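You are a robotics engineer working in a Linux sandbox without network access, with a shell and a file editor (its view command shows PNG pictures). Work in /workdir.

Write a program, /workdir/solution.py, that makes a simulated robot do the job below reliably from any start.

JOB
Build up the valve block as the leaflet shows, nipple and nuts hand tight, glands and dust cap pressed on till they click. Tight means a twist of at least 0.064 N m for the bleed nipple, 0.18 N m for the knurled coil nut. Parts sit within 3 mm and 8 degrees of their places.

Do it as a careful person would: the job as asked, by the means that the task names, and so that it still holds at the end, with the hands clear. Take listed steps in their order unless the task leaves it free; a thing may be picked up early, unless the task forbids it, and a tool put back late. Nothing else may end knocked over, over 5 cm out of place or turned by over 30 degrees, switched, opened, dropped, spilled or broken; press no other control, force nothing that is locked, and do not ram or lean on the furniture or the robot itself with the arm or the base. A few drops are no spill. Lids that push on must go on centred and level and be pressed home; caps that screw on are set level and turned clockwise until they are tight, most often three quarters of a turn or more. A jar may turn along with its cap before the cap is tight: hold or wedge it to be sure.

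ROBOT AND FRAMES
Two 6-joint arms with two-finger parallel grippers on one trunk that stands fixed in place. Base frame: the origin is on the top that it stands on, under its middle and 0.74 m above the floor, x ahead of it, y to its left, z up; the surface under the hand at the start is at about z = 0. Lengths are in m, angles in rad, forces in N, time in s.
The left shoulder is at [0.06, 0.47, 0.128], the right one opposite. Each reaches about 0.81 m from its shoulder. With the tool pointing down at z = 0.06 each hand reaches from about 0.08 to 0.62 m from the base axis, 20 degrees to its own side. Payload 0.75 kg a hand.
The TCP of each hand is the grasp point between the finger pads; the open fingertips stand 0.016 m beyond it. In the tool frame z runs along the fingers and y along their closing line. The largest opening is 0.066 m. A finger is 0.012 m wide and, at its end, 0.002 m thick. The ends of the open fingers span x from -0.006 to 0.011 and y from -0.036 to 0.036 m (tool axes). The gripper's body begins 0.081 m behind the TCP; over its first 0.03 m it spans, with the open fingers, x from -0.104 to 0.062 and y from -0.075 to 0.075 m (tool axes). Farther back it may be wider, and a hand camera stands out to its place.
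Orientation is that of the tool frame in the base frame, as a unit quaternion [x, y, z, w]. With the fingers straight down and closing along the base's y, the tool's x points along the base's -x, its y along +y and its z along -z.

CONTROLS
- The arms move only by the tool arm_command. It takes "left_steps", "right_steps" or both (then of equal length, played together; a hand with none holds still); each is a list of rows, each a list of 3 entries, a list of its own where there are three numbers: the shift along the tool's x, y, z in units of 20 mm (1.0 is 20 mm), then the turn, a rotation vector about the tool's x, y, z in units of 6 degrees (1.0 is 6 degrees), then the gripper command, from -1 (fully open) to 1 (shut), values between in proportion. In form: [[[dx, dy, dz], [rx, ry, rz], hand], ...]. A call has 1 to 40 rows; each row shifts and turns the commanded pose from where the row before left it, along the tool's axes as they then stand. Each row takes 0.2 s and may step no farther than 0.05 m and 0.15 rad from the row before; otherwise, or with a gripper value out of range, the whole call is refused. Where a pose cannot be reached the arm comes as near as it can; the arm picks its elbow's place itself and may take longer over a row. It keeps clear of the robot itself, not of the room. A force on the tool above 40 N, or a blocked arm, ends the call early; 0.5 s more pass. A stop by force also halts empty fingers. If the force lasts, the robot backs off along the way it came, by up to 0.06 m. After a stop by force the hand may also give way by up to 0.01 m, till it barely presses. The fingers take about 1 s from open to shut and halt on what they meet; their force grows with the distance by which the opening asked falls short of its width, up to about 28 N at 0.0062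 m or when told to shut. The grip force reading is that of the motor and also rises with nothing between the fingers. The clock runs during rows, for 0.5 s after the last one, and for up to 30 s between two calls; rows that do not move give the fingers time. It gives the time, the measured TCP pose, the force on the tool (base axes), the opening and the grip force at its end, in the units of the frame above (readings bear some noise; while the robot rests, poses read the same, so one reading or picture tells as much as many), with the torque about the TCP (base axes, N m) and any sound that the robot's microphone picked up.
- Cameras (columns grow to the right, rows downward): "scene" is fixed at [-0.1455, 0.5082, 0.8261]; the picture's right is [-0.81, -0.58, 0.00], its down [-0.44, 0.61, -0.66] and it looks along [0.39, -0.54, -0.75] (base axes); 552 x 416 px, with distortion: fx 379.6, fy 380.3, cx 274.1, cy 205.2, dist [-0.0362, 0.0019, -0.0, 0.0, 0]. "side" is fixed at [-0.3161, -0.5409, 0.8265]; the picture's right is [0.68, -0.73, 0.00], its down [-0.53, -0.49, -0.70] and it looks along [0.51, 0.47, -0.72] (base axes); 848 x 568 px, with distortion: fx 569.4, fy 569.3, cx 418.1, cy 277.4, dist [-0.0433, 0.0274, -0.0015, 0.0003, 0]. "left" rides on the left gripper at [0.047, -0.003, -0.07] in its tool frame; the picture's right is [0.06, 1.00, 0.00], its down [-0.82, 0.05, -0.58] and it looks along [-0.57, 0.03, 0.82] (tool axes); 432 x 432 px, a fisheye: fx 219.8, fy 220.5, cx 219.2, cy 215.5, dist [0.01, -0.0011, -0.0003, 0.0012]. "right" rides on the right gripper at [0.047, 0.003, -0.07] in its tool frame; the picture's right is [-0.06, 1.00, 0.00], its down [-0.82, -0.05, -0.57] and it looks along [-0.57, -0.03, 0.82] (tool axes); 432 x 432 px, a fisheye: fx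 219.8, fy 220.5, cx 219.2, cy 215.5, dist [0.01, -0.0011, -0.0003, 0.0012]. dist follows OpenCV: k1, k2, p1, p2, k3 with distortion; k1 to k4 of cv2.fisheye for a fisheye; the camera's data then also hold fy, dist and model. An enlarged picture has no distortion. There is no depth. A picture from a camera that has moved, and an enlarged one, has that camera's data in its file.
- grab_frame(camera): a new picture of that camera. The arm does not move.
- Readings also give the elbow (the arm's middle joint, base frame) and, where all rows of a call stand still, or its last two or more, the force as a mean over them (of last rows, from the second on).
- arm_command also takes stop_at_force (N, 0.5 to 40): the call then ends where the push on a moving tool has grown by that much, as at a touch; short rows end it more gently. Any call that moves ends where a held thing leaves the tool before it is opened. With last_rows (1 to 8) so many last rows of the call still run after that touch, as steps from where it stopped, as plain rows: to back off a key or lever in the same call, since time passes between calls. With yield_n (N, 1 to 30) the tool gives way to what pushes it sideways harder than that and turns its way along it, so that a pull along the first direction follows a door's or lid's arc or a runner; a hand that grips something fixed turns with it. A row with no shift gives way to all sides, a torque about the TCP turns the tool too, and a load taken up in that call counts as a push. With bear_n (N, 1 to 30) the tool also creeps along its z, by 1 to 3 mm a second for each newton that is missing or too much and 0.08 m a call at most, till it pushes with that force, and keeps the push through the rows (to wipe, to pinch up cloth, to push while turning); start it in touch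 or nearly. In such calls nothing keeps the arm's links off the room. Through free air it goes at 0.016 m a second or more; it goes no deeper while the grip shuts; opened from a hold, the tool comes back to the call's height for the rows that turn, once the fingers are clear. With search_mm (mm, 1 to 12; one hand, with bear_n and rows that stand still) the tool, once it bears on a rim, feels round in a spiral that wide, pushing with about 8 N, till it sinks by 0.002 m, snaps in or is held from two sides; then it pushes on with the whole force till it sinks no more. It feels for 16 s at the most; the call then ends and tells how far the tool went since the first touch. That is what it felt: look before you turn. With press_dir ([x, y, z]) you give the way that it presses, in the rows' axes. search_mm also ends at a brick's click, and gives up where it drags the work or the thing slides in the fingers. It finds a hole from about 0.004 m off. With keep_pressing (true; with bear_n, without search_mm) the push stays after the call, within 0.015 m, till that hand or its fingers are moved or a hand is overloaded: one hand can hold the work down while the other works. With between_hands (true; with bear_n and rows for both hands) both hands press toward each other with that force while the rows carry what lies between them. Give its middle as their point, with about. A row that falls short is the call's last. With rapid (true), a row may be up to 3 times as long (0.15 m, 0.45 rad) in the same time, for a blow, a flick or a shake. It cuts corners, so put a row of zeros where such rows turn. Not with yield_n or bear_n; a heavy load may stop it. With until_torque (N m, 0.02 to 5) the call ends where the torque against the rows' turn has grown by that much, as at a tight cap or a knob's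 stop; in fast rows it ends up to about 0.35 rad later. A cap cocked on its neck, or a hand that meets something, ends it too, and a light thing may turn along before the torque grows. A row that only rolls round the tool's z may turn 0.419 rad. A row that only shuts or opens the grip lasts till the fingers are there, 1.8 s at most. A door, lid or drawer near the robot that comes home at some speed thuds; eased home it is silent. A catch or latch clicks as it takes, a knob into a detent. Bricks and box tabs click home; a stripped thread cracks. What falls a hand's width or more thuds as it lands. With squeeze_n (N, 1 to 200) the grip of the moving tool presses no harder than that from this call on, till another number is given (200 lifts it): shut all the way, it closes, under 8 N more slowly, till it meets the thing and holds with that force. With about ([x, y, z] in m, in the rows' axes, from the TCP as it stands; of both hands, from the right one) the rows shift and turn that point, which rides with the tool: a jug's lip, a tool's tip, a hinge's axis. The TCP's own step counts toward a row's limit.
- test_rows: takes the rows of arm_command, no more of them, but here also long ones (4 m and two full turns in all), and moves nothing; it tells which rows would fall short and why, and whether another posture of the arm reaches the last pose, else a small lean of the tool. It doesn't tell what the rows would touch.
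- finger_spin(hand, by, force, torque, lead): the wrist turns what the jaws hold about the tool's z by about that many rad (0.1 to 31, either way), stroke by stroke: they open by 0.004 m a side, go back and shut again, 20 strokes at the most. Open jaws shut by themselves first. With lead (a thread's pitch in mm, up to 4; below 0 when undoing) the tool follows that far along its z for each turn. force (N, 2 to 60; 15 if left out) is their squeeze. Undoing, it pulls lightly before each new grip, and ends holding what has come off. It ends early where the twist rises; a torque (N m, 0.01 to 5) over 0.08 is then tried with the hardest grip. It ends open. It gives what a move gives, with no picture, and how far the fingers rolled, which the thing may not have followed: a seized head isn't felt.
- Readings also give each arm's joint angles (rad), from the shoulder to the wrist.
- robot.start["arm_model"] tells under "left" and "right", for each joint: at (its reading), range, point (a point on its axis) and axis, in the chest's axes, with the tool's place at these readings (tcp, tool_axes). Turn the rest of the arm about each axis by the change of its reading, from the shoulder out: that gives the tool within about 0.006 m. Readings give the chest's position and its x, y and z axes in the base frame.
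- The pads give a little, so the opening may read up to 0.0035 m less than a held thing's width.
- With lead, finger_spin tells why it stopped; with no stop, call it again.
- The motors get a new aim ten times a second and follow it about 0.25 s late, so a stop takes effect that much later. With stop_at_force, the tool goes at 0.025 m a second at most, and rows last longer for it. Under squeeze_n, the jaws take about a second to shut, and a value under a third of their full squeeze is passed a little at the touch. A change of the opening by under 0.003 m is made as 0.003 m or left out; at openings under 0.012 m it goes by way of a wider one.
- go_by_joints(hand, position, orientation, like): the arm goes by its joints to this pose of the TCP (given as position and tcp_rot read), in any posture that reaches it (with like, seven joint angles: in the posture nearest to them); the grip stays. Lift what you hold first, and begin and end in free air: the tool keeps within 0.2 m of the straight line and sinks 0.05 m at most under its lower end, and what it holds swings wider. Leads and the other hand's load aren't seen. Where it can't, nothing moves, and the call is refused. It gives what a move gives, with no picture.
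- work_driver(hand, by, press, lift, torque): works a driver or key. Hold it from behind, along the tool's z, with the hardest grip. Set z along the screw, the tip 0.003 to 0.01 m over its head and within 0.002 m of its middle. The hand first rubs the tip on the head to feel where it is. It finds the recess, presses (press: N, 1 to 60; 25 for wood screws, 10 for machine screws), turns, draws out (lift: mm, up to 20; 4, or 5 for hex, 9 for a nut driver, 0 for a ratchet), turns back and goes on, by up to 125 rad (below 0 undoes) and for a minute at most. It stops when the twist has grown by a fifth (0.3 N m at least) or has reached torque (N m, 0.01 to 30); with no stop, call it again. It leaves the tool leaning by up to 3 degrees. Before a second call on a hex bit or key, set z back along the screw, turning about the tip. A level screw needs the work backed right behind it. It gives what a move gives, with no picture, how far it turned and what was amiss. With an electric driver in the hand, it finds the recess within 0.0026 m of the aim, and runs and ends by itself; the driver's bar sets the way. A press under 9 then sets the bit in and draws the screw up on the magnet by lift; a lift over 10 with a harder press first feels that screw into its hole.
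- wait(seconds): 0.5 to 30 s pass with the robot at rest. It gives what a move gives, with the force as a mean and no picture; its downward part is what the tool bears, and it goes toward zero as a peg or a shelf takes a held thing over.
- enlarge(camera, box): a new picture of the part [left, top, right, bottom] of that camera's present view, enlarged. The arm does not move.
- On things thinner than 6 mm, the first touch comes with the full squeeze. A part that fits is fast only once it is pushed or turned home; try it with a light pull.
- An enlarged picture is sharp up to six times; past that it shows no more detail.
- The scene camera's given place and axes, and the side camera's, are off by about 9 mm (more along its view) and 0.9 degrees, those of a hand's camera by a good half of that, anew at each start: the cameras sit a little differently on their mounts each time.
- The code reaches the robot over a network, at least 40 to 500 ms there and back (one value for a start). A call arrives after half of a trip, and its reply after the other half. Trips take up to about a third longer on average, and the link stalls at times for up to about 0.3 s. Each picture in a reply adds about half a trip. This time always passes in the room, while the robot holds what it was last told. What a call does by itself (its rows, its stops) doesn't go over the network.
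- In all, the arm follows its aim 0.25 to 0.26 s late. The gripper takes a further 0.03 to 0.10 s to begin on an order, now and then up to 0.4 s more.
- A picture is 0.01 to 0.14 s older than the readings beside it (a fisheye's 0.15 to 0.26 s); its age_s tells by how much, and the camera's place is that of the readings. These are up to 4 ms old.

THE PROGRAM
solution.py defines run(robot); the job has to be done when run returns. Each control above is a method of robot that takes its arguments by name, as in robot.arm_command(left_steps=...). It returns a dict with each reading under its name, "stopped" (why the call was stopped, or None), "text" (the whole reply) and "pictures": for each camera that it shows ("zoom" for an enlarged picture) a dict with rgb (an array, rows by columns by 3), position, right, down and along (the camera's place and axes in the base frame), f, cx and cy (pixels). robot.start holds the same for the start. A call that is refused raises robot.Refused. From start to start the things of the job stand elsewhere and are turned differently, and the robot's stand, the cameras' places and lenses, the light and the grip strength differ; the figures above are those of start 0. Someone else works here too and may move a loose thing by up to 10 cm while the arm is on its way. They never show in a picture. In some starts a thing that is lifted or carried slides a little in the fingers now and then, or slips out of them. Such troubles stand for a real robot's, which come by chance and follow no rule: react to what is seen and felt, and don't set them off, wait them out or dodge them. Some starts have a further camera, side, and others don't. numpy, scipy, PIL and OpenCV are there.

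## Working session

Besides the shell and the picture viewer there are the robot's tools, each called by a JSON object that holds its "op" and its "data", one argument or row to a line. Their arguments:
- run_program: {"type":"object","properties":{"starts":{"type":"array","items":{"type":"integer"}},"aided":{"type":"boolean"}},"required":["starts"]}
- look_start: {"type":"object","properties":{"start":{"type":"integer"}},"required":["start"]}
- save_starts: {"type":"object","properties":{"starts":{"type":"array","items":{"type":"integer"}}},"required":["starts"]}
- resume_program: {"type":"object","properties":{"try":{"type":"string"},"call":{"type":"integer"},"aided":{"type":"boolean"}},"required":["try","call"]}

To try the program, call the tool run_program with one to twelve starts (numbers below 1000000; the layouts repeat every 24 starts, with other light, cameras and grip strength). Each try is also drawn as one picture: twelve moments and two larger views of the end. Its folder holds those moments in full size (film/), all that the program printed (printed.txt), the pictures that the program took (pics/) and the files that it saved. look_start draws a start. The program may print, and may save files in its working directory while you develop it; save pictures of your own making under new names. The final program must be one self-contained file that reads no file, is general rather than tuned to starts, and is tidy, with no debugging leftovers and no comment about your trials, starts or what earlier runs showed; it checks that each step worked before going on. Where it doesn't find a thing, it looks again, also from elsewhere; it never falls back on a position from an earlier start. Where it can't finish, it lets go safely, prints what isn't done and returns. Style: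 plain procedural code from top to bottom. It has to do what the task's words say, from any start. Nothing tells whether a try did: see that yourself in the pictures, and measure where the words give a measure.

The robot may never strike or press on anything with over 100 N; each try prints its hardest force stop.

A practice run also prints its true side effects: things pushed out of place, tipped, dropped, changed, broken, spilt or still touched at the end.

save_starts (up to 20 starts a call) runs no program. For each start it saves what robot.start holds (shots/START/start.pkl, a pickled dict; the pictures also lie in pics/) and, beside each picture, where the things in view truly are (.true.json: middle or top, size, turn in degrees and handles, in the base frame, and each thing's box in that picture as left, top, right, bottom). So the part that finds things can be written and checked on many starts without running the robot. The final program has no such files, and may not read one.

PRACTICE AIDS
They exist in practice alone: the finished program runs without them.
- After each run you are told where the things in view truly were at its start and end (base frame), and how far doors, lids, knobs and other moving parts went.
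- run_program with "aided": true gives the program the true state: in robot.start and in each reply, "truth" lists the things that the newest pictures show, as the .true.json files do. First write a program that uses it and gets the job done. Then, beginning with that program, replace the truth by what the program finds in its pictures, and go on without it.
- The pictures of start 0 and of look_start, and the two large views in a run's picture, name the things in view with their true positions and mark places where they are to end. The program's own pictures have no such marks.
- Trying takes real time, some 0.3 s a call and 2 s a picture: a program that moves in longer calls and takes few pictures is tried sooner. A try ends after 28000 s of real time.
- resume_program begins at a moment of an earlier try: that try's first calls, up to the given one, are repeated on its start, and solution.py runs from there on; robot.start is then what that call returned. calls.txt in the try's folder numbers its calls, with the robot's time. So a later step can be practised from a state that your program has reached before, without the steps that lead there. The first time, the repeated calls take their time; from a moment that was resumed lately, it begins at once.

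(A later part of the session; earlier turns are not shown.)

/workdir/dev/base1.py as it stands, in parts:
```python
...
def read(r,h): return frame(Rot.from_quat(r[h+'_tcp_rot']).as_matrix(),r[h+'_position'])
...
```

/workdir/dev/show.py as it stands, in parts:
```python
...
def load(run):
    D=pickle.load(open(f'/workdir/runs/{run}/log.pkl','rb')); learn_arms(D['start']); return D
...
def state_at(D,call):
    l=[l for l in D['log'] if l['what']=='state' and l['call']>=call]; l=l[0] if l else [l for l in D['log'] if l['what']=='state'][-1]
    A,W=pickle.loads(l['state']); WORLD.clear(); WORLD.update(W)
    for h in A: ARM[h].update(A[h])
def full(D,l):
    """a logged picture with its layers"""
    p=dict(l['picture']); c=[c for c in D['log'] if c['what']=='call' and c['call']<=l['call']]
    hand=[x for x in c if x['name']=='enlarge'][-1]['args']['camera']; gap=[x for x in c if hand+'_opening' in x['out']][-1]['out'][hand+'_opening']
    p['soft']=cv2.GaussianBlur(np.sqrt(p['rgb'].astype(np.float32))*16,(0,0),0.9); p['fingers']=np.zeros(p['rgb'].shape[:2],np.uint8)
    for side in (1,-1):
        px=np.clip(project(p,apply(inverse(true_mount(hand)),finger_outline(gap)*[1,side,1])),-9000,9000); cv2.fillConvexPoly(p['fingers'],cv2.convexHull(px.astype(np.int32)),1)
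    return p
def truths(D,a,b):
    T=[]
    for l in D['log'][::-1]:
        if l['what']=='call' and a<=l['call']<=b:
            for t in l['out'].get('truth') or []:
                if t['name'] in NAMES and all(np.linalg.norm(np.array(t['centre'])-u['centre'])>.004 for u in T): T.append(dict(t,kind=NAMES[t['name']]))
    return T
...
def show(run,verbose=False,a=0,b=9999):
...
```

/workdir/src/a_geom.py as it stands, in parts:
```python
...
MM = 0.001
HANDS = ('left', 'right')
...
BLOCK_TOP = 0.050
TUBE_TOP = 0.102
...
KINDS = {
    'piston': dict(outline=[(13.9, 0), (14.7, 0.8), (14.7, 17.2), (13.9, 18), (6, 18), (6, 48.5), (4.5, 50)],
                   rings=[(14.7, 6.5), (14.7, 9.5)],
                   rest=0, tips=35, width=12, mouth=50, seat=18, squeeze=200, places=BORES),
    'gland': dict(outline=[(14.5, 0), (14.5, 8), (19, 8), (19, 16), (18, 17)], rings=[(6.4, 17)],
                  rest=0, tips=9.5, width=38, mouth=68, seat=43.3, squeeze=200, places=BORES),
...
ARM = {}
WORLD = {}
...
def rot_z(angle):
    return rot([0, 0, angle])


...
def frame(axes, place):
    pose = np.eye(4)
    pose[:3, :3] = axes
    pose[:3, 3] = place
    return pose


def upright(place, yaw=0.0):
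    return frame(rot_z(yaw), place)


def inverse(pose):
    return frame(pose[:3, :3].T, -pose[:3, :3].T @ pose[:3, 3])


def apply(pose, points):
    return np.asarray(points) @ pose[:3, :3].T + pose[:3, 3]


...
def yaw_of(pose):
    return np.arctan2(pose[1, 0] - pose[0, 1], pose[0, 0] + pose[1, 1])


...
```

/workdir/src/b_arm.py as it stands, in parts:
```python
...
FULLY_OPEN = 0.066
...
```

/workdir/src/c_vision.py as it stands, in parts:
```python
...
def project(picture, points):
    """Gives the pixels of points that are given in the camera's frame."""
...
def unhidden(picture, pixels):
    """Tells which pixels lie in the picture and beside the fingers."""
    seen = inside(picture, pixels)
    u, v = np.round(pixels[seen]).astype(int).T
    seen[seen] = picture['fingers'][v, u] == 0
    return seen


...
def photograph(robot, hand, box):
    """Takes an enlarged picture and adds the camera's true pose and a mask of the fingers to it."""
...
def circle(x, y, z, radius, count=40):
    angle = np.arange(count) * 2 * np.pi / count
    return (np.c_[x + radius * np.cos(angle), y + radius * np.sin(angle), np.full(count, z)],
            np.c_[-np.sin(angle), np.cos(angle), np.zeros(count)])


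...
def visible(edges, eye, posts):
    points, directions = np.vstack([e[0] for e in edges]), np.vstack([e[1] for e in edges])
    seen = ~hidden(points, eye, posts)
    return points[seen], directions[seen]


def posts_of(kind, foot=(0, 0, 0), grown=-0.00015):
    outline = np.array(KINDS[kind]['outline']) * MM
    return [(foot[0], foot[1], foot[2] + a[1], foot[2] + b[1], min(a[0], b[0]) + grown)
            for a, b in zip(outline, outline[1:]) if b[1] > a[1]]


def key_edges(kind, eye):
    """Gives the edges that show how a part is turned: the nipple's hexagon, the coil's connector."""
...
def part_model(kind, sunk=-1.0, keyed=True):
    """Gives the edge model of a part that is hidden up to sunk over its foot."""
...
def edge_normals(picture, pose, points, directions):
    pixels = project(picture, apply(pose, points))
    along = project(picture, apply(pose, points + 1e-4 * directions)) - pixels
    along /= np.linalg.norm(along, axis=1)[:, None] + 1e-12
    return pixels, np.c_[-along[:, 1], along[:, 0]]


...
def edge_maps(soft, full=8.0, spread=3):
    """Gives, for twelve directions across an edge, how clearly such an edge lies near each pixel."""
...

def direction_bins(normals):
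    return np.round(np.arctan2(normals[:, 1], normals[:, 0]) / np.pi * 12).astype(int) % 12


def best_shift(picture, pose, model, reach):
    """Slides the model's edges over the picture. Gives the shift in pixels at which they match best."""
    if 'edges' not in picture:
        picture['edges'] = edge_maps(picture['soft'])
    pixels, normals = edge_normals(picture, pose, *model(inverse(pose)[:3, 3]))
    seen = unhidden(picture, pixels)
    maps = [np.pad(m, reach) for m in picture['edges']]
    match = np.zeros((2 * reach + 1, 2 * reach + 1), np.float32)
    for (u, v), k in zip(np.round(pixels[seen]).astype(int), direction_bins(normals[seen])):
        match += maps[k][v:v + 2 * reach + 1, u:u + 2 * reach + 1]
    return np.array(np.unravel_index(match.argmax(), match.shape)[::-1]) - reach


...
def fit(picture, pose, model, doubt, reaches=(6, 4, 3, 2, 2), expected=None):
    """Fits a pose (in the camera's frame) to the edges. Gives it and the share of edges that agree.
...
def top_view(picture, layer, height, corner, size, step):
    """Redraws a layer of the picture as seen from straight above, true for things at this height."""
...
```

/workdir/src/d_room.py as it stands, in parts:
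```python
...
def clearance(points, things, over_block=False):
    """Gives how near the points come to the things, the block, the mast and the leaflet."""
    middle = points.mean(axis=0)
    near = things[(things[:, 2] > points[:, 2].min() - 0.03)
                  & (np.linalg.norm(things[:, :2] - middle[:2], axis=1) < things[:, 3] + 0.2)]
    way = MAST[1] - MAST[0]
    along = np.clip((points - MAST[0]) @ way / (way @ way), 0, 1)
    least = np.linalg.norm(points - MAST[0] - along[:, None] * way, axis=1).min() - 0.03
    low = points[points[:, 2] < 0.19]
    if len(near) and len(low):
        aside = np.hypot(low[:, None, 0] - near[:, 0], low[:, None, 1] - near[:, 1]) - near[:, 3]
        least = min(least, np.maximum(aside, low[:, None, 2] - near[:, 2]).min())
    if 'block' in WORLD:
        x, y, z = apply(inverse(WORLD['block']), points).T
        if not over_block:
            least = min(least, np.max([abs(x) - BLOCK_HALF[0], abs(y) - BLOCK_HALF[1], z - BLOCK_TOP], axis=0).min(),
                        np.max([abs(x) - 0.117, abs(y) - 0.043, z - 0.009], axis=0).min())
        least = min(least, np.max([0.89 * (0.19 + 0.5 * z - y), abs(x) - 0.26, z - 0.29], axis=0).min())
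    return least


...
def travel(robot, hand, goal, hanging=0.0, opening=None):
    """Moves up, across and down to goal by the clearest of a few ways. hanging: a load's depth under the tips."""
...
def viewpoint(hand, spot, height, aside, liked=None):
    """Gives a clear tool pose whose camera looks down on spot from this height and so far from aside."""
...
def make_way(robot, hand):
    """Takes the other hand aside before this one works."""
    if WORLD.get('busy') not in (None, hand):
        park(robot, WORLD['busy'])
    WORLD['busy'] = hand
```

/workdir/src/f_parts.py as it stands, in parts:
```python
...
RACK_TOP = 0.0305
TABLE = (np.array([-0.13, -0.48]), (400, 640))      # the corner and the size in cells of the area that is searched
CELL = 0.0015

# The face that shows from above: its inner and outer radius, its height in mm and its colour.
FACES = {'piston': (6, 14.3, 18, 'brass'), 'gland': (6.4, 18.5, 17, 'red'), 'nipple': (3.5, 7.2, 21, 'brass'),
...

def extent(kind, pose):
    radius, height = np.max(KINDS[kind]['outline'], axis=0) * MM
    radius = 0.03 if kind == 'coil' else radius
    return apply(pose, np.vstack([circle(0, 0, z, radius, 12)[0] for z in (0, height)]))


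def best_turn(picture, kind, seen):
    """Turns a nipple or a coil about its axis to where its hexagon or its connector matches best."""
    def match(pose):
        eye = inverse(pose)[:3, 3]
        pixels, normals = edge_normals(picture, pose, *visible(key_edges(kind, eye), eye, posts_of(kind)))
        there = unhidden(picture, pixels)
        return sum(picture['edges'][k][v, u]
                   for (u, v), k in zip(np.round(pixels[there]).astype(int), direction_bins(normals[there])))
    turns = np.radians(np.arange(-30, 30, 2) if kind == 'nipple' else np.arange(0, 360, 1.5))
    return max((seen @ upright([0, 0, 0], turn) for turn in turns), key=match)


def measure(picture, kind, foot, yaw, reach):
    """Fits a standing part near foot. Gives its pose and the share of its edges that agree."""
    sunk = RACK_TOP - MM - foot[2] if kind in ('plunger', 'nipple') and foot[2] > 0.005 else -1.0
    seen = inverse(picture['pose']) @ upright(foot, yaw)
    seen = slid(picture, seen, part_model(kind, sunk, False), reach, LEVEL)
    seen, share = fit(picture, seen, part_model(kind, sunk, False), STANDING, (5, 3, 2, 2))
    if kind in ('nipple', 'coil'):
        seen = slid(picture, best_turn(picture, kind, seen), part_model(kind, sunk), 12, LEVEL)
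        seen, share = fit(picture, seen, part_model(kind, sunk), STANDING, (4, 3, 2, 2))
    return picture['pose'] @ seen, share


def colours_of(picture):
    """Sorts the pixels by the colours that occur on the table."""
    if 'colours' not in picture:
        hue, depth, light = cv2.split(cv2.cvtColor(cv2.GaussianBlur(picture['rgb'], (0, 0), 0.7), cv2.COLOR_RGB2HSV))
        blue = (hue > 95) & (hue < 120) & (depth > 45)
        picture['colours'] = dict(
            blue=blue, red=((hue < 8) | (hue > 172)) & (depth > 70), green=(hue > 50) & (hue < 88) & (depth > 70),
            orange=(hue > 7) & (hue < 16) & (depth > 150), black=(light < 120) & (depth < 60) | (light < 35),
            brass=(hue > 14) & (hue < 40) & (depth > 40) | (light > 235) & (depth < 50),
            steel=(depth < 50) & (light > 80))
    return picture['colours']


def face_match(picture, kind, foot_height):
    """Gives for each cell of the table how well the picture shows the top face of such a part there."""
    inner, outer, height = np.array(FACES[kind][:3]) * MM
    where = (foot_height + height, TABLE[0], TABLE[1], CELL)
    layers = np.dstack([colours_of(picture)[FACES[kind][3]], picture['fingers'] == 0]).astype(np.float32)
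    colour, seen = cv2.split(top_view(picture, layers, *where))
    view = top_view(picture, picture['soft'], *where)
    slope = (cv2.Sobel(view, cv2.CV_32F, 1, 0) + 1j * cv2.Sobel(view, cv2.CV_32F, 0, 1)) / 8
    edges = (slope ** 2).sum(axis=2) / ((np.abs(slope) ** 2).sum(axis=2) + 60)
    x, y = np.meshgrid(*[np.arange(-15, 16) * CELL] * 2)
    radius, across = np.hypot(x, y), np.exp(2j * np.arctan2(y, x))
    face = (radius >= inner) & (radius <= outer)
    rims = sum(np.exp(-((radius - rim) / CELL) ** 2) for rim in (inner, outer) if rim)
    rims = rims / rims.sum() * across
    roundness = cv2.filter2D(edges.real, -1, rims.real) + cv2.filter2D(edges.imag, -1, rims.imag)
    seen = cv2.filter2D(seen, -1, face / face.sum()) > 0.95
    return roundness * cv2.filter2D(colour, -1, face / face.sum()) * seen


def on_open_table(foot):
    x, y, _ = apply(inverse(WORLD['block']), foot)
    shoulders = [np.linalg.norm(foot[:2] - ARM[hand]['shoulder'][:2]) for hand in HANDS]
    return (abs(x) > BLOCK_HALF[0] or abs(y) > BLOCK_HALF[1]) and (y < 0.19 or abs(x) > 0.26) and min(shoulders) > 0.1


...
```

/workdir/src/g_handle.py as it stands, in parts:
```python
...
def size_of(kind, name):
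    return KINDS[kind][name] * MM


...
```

View /workdir/v/a.png

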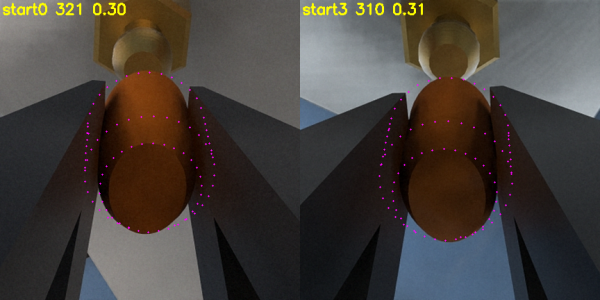

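```bash
cd /workdir && python3 - <<'EOF'
s=open('src/f_parts.py').read()
a=s.index('def on_open_table'); 
s=s[:a]+'''def find_standing(pictures, kind, count):
    """Adds up to count standing parts of this kind to the loose parts, the best matches first."""
    rest = size_of(kind, 'rest')
    matches = np.array([face_match(picture, kind, rest) for picture in pictures])
    nearby = np.array([cv2.dilate(match, np.ones((3, 3))) for match in matches])
    both = np.average(np.sort(nearby, axis=0)[-2:], axis=0, weights=(1, 2)) + 0.1 * matches.max(axis=0)
    peaks = np.argwhere((both == cv2.dilate(both, np.ones((15, 15)))) & (both > FACES[kind][4]))
    for v, u in sorted(peaks, key=lambda peak: -both[tuple(peak)]):
        foot = np.r_[TABLE[0] + np.array([u, v]) * CELL, rest]
        x, y, _ = np.abs(apply(inverse(WORLD['block']), foot))
        taken = any(np.linalg.norm(foot[:2] - part['foot'][:2]) < 0.02 for part in WORLD['parts'])
        if count == 0 or taken or x < 0.119 and y < 0.052:
            continue
        pose, share = max((measure(pictures[i], kind, foot, 0.0, 4) for i in np.argsort(-nearby[:, v, u])[:2]),
                          key=lambda result: result[1])
        note('candidate', kind=kind, foot=foot, match=both[v, u], share=share)
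        if share > 0.5:
            WORLD['parts'].append(dict(kind=kind, foot=np.r_[pose[:2, 3], rest], yaw=yaw_of(pose)))
            if rest:
                WORLD['racks'].append((*pose[:2, 3], min(RACK_TOP, rest + 0.018), 0.036))
            count -= 1


def find_leaflet(pictures):
    """Finds the leaflet's lower edge: a long strip behind the block in which no picture shows the table."""
    corner, size, step = np.array([-0.35, -0.6]), (250, 300), 0.004
    layers = [np.dstack([p['fingers'] == 0, colours_of(p)['blue'] & (p['fingers'] == 0)]) for p in pictures]
    seen, bare = cv2.split(np.max([top_view(picture, layer.astype(np.float32), 0, corner, size, step)
                                   for picture, layer in zip(pictures, layers)], axis=0))
    cells = np.stack(np.meshgrid(np.arange(size[0]), np.arange(size[1]), 0), axis=-1)[:, :, 0] * step + [*corner, 0]
    x, y, _ = np.moveaxis(apply(inverse(WORLD['block']), cells), -1, 0)
    behind = (abs(x) < 0.2) & (y > 0.1) & (y < 0.35)
    guesses = []
    for yaw in yaw_of(WORLD['block']) + np.radians(np.arange(-36, 37, 2)):
        x, y, _ = np.moveaxis((cells[:121, :121] - cells[60, 60]) @ rot_z(yaw), -1, 0)
        paper = (abs(x) < 0.21) & (y > 0) & (y < 0.03)
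        rim = (abs(x) < 0.23) & (y > -0.02) & (y < 0.03) & ~paper
        match = cv2.filter2D(seen - 2 * bare, -1, paper / paper.sum() - rim / rim.sum()) * behind
        guesses.append((match.max(), upright(cells[np.unravel_index(match.argmax(), match.shape)], yaw)))
    match, pose = max(guesses, key=lambda guess: guess[0])
    note('leaflet', match=match, pose=inverse(WORLD['block']) @ pose)
    if match > 1:
        WORLD['leaflet'] = inverse(WORLD['block']) @ pose


def survey_pictures(robot, hand):
    """Photographs the table on this hand's side from six places."""
    make_way(robot, hand)
    side, middle = ARM[hand]['side'], WORLD['block'][0, 3]
    pictures = []
    for y, x in ((0.12, 0.14), (0.12, 0), (0.13, -0.13), (0.27, -0.13), (0.3, -0.03), (0.29, 0.14)):
        spot = [middle + x, y * side]
        travel(robot, hand, viewpoint(hand, spot, 0.31, 0.03, 0.0), opening=FULLY_OPEN)
        pictures.append(photograph(robot, hand, [100, 0, 340, 240]))
        note('survey', picture=pictures[-1], hand=hand)
    return pictures


def find_all(pictures):
    find_leaflet(pictures)
    WORLD['parts'] = []
    for kind in FACES:
        done = sum(fitted == kind for fitted, _ in WORLD['fitted'])
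        find_standing(pictures, kind, len(KINDS[kind]['places']) - done)


def survey(robot):
    """Looks over the whole table with both hands and notes anew what stands on it."""
    hands = sorted(HANDS, key=lambda hand: hand != WORLD['busy'])
    find_all([picture for hand in hands for picture in survey_pictures(robot, hand)])
    note('found', parts=[dict(p) for p in WORLD['parts']])
'''
a=s.index('# The face that shows'); b=s.index('def extent')
s=s[:a]+'''# The face that shows from above: its inner and outer radius and its height in mm, its colour and
# the least match that counts. The parts that are easiest to tell come first.
FACES = {'gland': (6.4, 18.5, 17, 'red', 0.55), 'seal': (9.2, 13.5, 5, 'green', 0.5),
         'coil': (9, 18.3, 40, 'black', 0.5), 'cap': (0, 6.8, 13, 'orange', 0.4),
         'nut': (0, 12.3, 22, 'brass', 0.72), 'piston': (6, 14.3, 18, 'brass', 0.5),
         'plunger': (0, 4.6, 46, 'steel', 0.6), 'nipple': (3.5, 7.2, 21, 'brass', 0.3)}


'''+s[b:]
open('src/f_parts.py','w').write(s)
s=open('src/d_room.py').read()
s=s.replace('''        least = min(least, np.max([0.89 * (0.19 + 0.5 * z - y), abs(x) - 0.26, z - 0.29], axis=0).min())
''','''        x, y, z = apply(inverse(WORLD['block'] @ WORLD['leaflet']), points).T
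        least = min(least, np.max([0.89 * (0.45 * z - y) - 0.005, abs(x) - 0.22, z - 0.29], axis=0).min())
''')
open('src/d_room.py','w').write(s)
EOF
cat > t34.py <<'EOF'
from dev.show import *
import time
N=[]
def note(w,**k): N.append((w,k))
import dev.show; dev.show.note=note
for run in sys.argv[1:]:
    D=load(run); S=[l for l in D['log'] if l['what']=='survey'][:12]; state_at(D,0); P=[full(D,l) for l in S]; T=truths(D,S[0]['call'],S[-1]['call'])
    WORLD['fitted']=[]; N.clear(); t0=time.time(); find_all(P); out=[]
    for w,c in N:
        if w=='leaflet': out.append('leaflet %.2f %s %.0f\n'%(c['match'],c['pose'][:2,3]*1000,np.degrees(yaw_of(c['pose']))))
        else:
            k=c['kind']; t=min(T,key=lambda t:np.linalg.norm(t['centre'][:2]-c['foot'][:2])); d=np.linalg.norm(t['centre'][:2]-c['foot'][:2])
            out.append('%s%s %.2f/%.2f'%(k[:3],('' if t['kind']==k else '='+t['kind'].upper()) if d<.014 else '?' if k=='nut' else '?%.0f,%.0f'%tuple(c['foot'][:2]*1000),c['match'],c['share']))
    print(run,len(WORLD['parts']),'%.0fs'%(time.time()-t0),' '.join(out))
EOF
python3 t34.py 013_start0 013_start3 013_start7 013_start10
```

```text
013_start0 17 12s leaflet 1.83 [ 48.5 220. ] -6
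 gla 1.02/0.84 gla 1.01/0.96 sea 0.87/0.86 sea 0.86/0.85 sea 0.81/0.90 coi 0.86/0.84 coi 0.84/0.73 coi 0.84/0.80 cap 0.93/0.80 nut? 0.95/0.74 nut 0.90/0.79 pis 0.76/0.75 pis 0.73/0.73 plu 0.81/0.70 plu 0.77/0.69 plu?125,-120 0.73/0.53 nip?425,-163 0.51/0.41 nip?422,-228 0.48/0.44 nip?422,-202 0.48/0.40 nip 0.45/0.76
013_start3 18 12s leaflet 1.93 [ -4.9 221.5] 8
 gla 1.02/0.81 gla 1.01/0.77 sea 0.92/0.71 sea 0.90/0.79 sea 0.90/0.91 coi 0.86/0.82 coi 0.85/0.82 coi 0.82/0.84 cap 0.77/0.91 nut? 1.00/0.74 nut 0.97/0.76 nut? 0.93/0.78 pis 0.73/0.81 pis 0.67/0.92 plu 0.95/0.70 plu 0.95/0.64 plu 0.91/0.78 nip 0.57/0.84
013_start7 18 12s leaflet 1.82 [ 91.4 238.5] 0
 gla 1.02/0.88 gla 1.01/0.89 sea 0.93/0.76 sea 0.91/0.84 sea 0.91/0.87 coi 0.85/0.82 coi 0.83/0.85 coi 0.82/0.81 cap 0.81/0.82 nut? 0.96/0.82 nut? 0.96/0.78 nut 0.93/0.73 pis 0.80/0.79 pis 0.60/0.80 plu 0.98/0.67 plu 0.90/0.56 plu 0.90/0.64 nip 0.58/0.82
013_start10 18 12s leaflet 1.91 [-119.9  188.2] -18
 gla 1.02/0.72 gla 1.01/0.90 sea 0.83/0.89 sea 0.81/0.87 sea 0.80/0.83 coi 0.86/0.77 coi 0.85/0.73 coi 0.84/0.81 cap 0.85/0.76 nut 0.98/0.66 nut? 0.97/0.78 nut? 0.95/0.76 pis 0.76/0.94 pis 0.64/0.75 plu 0.93/0.67 plu 0.91/0.66 plu 0.86/0.62 nip 0.57/0.76
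```

```bash
cd /workdir && python3 - <<'EOF'
s=open('src/f_parts.py').read()
s=s.replace('''    return roundness * cv2.filter2D(colour, -1, face / face.sum()) * seen
''','''    return np.where(seen, np.maximum(roundness, 0) * cv2.filter2D(colour, -1, face / face.sum()), -1)


def share_of(picture, colour, points):
    """Gives the share of these points that show in this colour."""
    pixels = project(picture, apply(inverse(picture['pose']), points))
    u, v = np.round(pixels[unhidden(picture, pixels)]).astype(int).T
    return colours_of(picture)[colour][v, u].sum() / max(len(u), 1)


def open_table(place):
    """Tells whether a place lies beside the block and the leaflet."""
    local = apply(inverse(WORLD['block']), place)
    x, y, _ = apply(inverse(WORLD['leaflet']), local)
    return (abs(local[0]) > 0.119 or abs(local[1]) > 0.052) and (abs(x) > 0.21 or y < 0)
''')
s=s.replace('''            steel=(depth < 50) & (light > 80))''','''            steel=(depth < 50) & (light > 80), wood=(hue > 10) & (hue < 24) & (depth > 70))''')
a=s.index("    both = np.average"); b=s.index("        note('candidate'")
s=s[:a]+'''    second, best = np.sort(nearby, axis=0)[-2:]
    both = (2 * best + np.where(second < 0, 0.6 * best, second)) / 3 + 0.1 * matches.max(axis=0)
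    peaks = np.argwhere((both == cv2.dilate(both, np.ones((15, 15)))) & (both > FACES[kind][4]))
    for v, u in sorted(peaks, key=lambda peak: -both[tuple(peak)]):
        foot = np.r_[TABLE[0] + np.array([u, v]) * CELL, rest]
        clearest = [pictures[i] for i in np.argsort(-nearby[:, v, u])[:2]]
        taken = any(np.linalg.norm(foot[:2] - part['foot'][:2]) < 0.02 for part in WORLD['parts'])
        racked = share_of(clearest[0], 'wood', circle(*foot[:2], RACK_TOP, 0.016)[0]) > 0.5
        if count == 0 or taken or not open_table(foot) or kind in ('plunger', 'nipple') and not racked:
            continue
        pose, share = max((measure(picture, kind, foot, 0.0, 4) for picture in clearest), key=lambda result: result[1])
'''+s[b:]
s=s.replace("'plunger': (0, 4.6, 46, 'steel', 0.6)","'plunger': (0, 4.6, 46, 'steel', 0.5)")
open('src/f_parts.py','w').write(s)
EOF
python3 t34.py 013_start0 013_start3 013_start7 013_start10
```

```text
013_start0 18 12s leaflet 1.83 [ 48.5 220. ] -6
 gla 1.02/0.84 gla 1.01/0.96 sea 0.87/0.86 sea 0.86/0.85 sea 0.81/0.90 coi 0.86/0.84 coi 0.84/0.73 coi 0.84/0.80 cap 0.93/0.80 nut? 0.95/0.74 nut 0.90/0.79 nut? 0.85/0.61 pis 0.76/0.75 pis 0.73/0.73 plu 0.81/0.70 plu 0.77/0.69 plu 0.71/0.77 nip 0.45/0.76
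013_start3 18 11s leaflet 1.93 [ -4.9 221.5] 8
 gla 1.02/0.81 gla 1.01/0.77 sea 0.92/0.71 sea 0.90/0.79 sea 0.90/0.91 coi 0.86/0.82 coi 0.85/0.82 coi 0.82/0.84 cap 0.77/0.91 nut? 1.00/0.74 nut 0.97/0.76 nut? 0.93/0.78 pis 0.73/0.81 pis 0.67/0.92 plu 0.95/0.70 plu 0.95/0.64 plu 0.91/0.78 nip 0.57/0.84
013_start7 18 11s leaflet 1.82 [ 91.4 238.5] 0
 gla 1.02/0.88 gla 1.01/0.89 sea 0.93/0.76 sea 0.91/0.84 sea 0.91/0.87 coi 0.85/0.82 coi 0.83/0.85 coi 0.82/0.81 cap 0.81/0.82 nut? 0.96/0.82 nut? 0.96/0.78 nut 0.93/0.73 pis 0.80/0.79 pis 0.60/0.80 plu 0.98/0.67 plu 0.90/0.56 plu 0.90/0.64 nip 0.58/0.82
013_start10 18 11s leaflet 1.91 [-119.9  188.2] -18
 gla 1.02/0.72 gla 1.01/0.90 sea 0.83/0.89 sea 0.81/0.87 sea 0.80/0.83 coi 0.86/0.77 coi 0.85/0.73 coi 0.84/0.81 cap 0.85/0.76 nut 0.98/0.66 nut? 0.97/0.78 nut? 0.95/0.76 pis 0.76/0.94 pis 0.64/0.75 plu 0.93/0.67 plu 0.91/0.66 plu 0.86/0.62 nip 0.57/0.76
```

```bash
cd /workdir && python3 - <<'EOF'
s=open('src/f_parts.py').read()
a=s.index('def best_turn'); b=s.index('def measure')
s=s[:a]+'''def edge_match(picture, pose, edges):
    """Gives how clearly the picture shows these edges of a thing at this pose in the camera's frame."""
    pixels, normals = edge_normals(picture, pose, *edges)
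    there = unhidden(picture, pixels)
    maps = edges_of(picture)
    return sum(maps[k][v, u] for (u, v), k in zip(np.round(pixels[there]).astype(int), direction_bins(normals[there])))


def best_turn(picture, kind, seen):
    """Turns a nipple or a coil about its axis to where its hexagon or its connector matches best."""
    def match(pose):
        eye = inverse(pose)[:3, 3]
        return edge_match(picture, pose, visible(key_edges(kind, eye), eye, posts_of(kind)))
    turns = np.radians(np.arange(-30, 30, 2) if kind == 'nipple' else np.arange(0, 360, 1.5))
    return max((seen @ upright([0, 0, 0], turn) for turn in turns), key=match)


'''+s[b:]
open('src/f_parts.py','w').write(s)
s=open('src/c_vision.py').read()
s=s.replace('''    if 'edges' not in picture:
        picture['edges'] = edge_maps(picture['soft'])
''','').replace("for m in picture['edges']]","for m in edges_of(picture)]")
s=s.replace('''def direction_bins''','''def edges_of(picture):
    if 'edges' not in picture:
        picture['edges'] = edge_maps(picture['soft'])
    return picture['edges']


def direction_bins''')
open('src/c_vision.py','w').write(s)
open('src/h_check.py','w').write('''# ---------------------------------------------------------------- checking a place

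def face_points(kind):
    inner, outer, height = np.array(FACES[kind][:3]) * MM
    return np.vstack([circle(0, 0, height, inner + share * (outer - inner), 20)[0] for share in (0.35, 0.55, 0.75)])


def measure_in_place(picture, block, kind, place):
    """Looks for a part on the axis of its place. Gives its pose in the block's frame, or None."""
    lens = inverse(picture['pose']) @ block
    rim = {'piston': BLOCK_TOP, 'gland': BLOCK_TOP, 'nipple': BLOCK_TOP, 'plunger': TUBE_TOP}.get(kind, 0)

    def match(height):
        pose = lens @ upright([*place, height])
        edges = part_model(kind, rim - height, False)(inverse(pose)[:3, 3])
        colour = share_of(picture, FACES[kind][3], apply(block, face_points(kind) + [*place, height]))
        return edge_match(picture, pose, edges) / len(edges[0]) * (0.5 + colour)

    height = max(np.arange(KINDS[kind]['seat'] - 3, KINDS[kind]['mouth'] + 2, 0.7) * MM, key=match)
    seen = lens @ upright([*place, height])
    if kind in ('nipple', 'coil'):
        seen = best_turn(picture, kind, seen)
    seen, share = fit(picture, seen, part_model(kind, rim - height), (0.0002, 0.0002, 0.003, 0.002, 0.002, 0.15),
                      (5, 3, 2, 2))
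    colour = share_of(picture, FACES[kind][3], apply(picture['pose'] @ seen, face_points(kind)))
    note('seen', kind=kind, place=place, share=share, colour=colour, match=match(height), local=inverse(lens) @ seen)
    return inverse(lens) @ seen
''')
EOF
cat > t37.py <<'EOF'
from dev.show import *
import dev.show
N=[]
dev.show.note=lambda w,**k: N.append(k)
NEXT={'piston':'gland','nipple':'cap','plunger':'seal','seal':'coil','coil':'nut'}
for run in sys.argv[1:]:
    D=load(run)
    for l in D['log']:
        if l['what']!='after': continue
        state_at(D,l['call']); WORLD['fitted']=l['fitted']; p=full(D,l); s=''
        for k,pl in [(l['kind'],l['place'])]+([(NEXT[l['kind']],l['place'])] if l['kind'] in NEXT else []):
            measure_in_place(p,l['block'],k,pl); n=N[-1]
            s+='%-8s sh%.2f c%.2f m%.2f dz%+5.1f xy%.1f yaw%+4.0f | '%(k,n['share'],n['colour'],n['match'],n['local'][2,3]*1000-KINDS[k]['seat'],np.linalg.norm(n['local'][:2,3]-pl)*1000,np.degrees(yaw_of(n['local'])))
        print(run[4:],l['call'],s)
EOF
python3 t37.py 013_start3 013_start0
```

```text
start3 98 piston   sh0.99 c0.77 m1.23 dz +3.3 xy0.0 yaw  -3 | gland    sh0.12 c0.00 m0.15 dz +6.9 xy0.0 yaw  +0 | 
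start3 124 piston   sh0.99 c0.75 m1.19 dz +2.2 xy0.1 yaw  +3 | gland    sh0.14 c0.00 m0.15 dz +4.8 xy0.0 yaw  -0 | 
start3 154 gland    sh0.71 c1.00 m1.34 dz +1.4 xy0.1 yaw  -1 | 
start3 183 gland    sh0.74 c1.00 m1.34 dz +1.0 xy0.1 yaw  +1 | 
start3 209 nipple   sh0.88 c0.98 m1.07 dz +7.2 xy0.3 yaw +17 | cap      sh0.29 c0.00 m0.30 dz -3.2 xy0.1 yaw  -0 | 
start3 296 nipple   sh0.71 c0.98 m0.99 dz +0.6 xy0.4 yaw -30 | cap      sh0.16 c0.00 m0.14 dz +2.9 xy0.0 yaw  -0 | 
start3 325 cap      sh0.78 c1.00 m1.22 dz +0.1 xy0.3 yaw  +0 | 
start3 355 plunger  sh0.60 c1.00 m1.11 dz -1.4 xy0.1 yaw  -1 | seal     sh0.07 c0.00 m0.08 dz+41.2 xy0.0 yaw  -0 | 
start3 386 plunger  sh0.58 c1.00 m1.07 dz -2.0 xy0.1 yaw  -0 | seal     sh0.08 c0.00 m0.08 dz+39.3 xy0.0 yaw  -0 | 
start3 420 plunger  sh0.52 c1.00 m1.14 dz -3.1 xy0.0 yaw  -0 | seal     sh0.09 c0.00 m0.07 dz+38.5 xy0.0 yaw  -0 | 
start3 3140 seal     sh0.33 c0.72 m0.73 dz +2.4 xy0.1 yaw  +0 | coil     sh0.07 c0.33 m0.11 dz+13.9 xy0.0 yaw+173 | 
start3 3179 seal     sh0.67 c0.73 m0.89 dz +0.4 xy0.3 yaw  -0 | coil     sh0.11 c0.26 m0.10 dz+12.6 xy0.1 yaw  -6 | 
start3 3208 seal     sh0.58 c0.72 m0.75 dz +2.9 xy0.4 yaw  +7 | coil     sh0.11 c0.67 m0.15 dz+15.2 xy0.1 yaw -58 | 
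start3 3237 coil     sh0.32 c1.00 m0.94 dz +1.2 xy0.2 yaw  -1 | nut      sh0.11 c0.00 m0.06 dz -3.8 xy0.0 yaw  -0 | 
start3 3266 coil     sh0.30 c0.93 m0.83 dz -1.3 xy0.1 yaw  -0 | nut      sh0.21 c0.00 m0.22 dz +9.0 xy0.1 yaw  +0 | 
start3 3296 coil     sh0.68 c0.93 m1.02 dz +0.8 xy0.8 yaw  -2 | nut      sh0.15 c0.10 m0.09 dz +8.8 xy0.0 yaw  +0 | 
start0 100 piston   sh0.88 c0.77 m1.04 dz -0.0 xy0.0 yaw  +3 | gland    sh0.12 c0.00 m0.14 dz +7.1 xy0.0 yaw  +0 | 
start0 129 piston   sh0.79 c0.78 m0.99 dz +1.2 xy0.1 yaw  -0 | gland    sh0.12 c0.00 m0.13 dz +8.6 xy0.0 yaw  -0 | 
start0 160 gland    sh0.78 c1.00 m1.23 dz +1.1 xy0.5 yaw  +2 | 
start0 194 gland    sh0.70 c1.00 m1.19 dz +0.9 xy0.3 yaw  +1 | 
start0 220 nipple   sh0.74 c0.98 m1.14 dz +5.7 xy0.1 yaw +16 | cap      sh0.28 c0.00 m0.19 dz -4.2 xy0.0 yaw  +0 | 
start0 307 nipple   sh0.25 c0.95 m0.54 dz -3.0 xy0.1 yaw -14 | cap      sh0.06 c0.00 m0.12 dz -0.3 xy0.1 yaw  -0 | 
start0 338 cap      sh0.73 c1.00 m0.87 dz +1.4 xy0.6 yaw  -4 | 
start0 362 plunger  sh0.60 c1.00 m1.14 dz -1.6 xy0.2 yaw  +2 | seal     sh0.12 c0.00 m0.10 dz+41.3 xy0.1 yaw  +0 | 
start0 390 plunger  sh0.51 c1.00 m1.03 dz -2.4 xy0.2 yaw  +0 | seal     sh0.15 c0.00 m0.09 dz+52.8 xy0.0 yaw  +0 | 
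start0 418 plunger  sh0.26 c1.00 m0.49 dz -0.1 xy0.1 yaw  -0 | seal     sh0.08 c0.00 m0.07 dz +9.9 xy0.0 yaw  +0 | 
```

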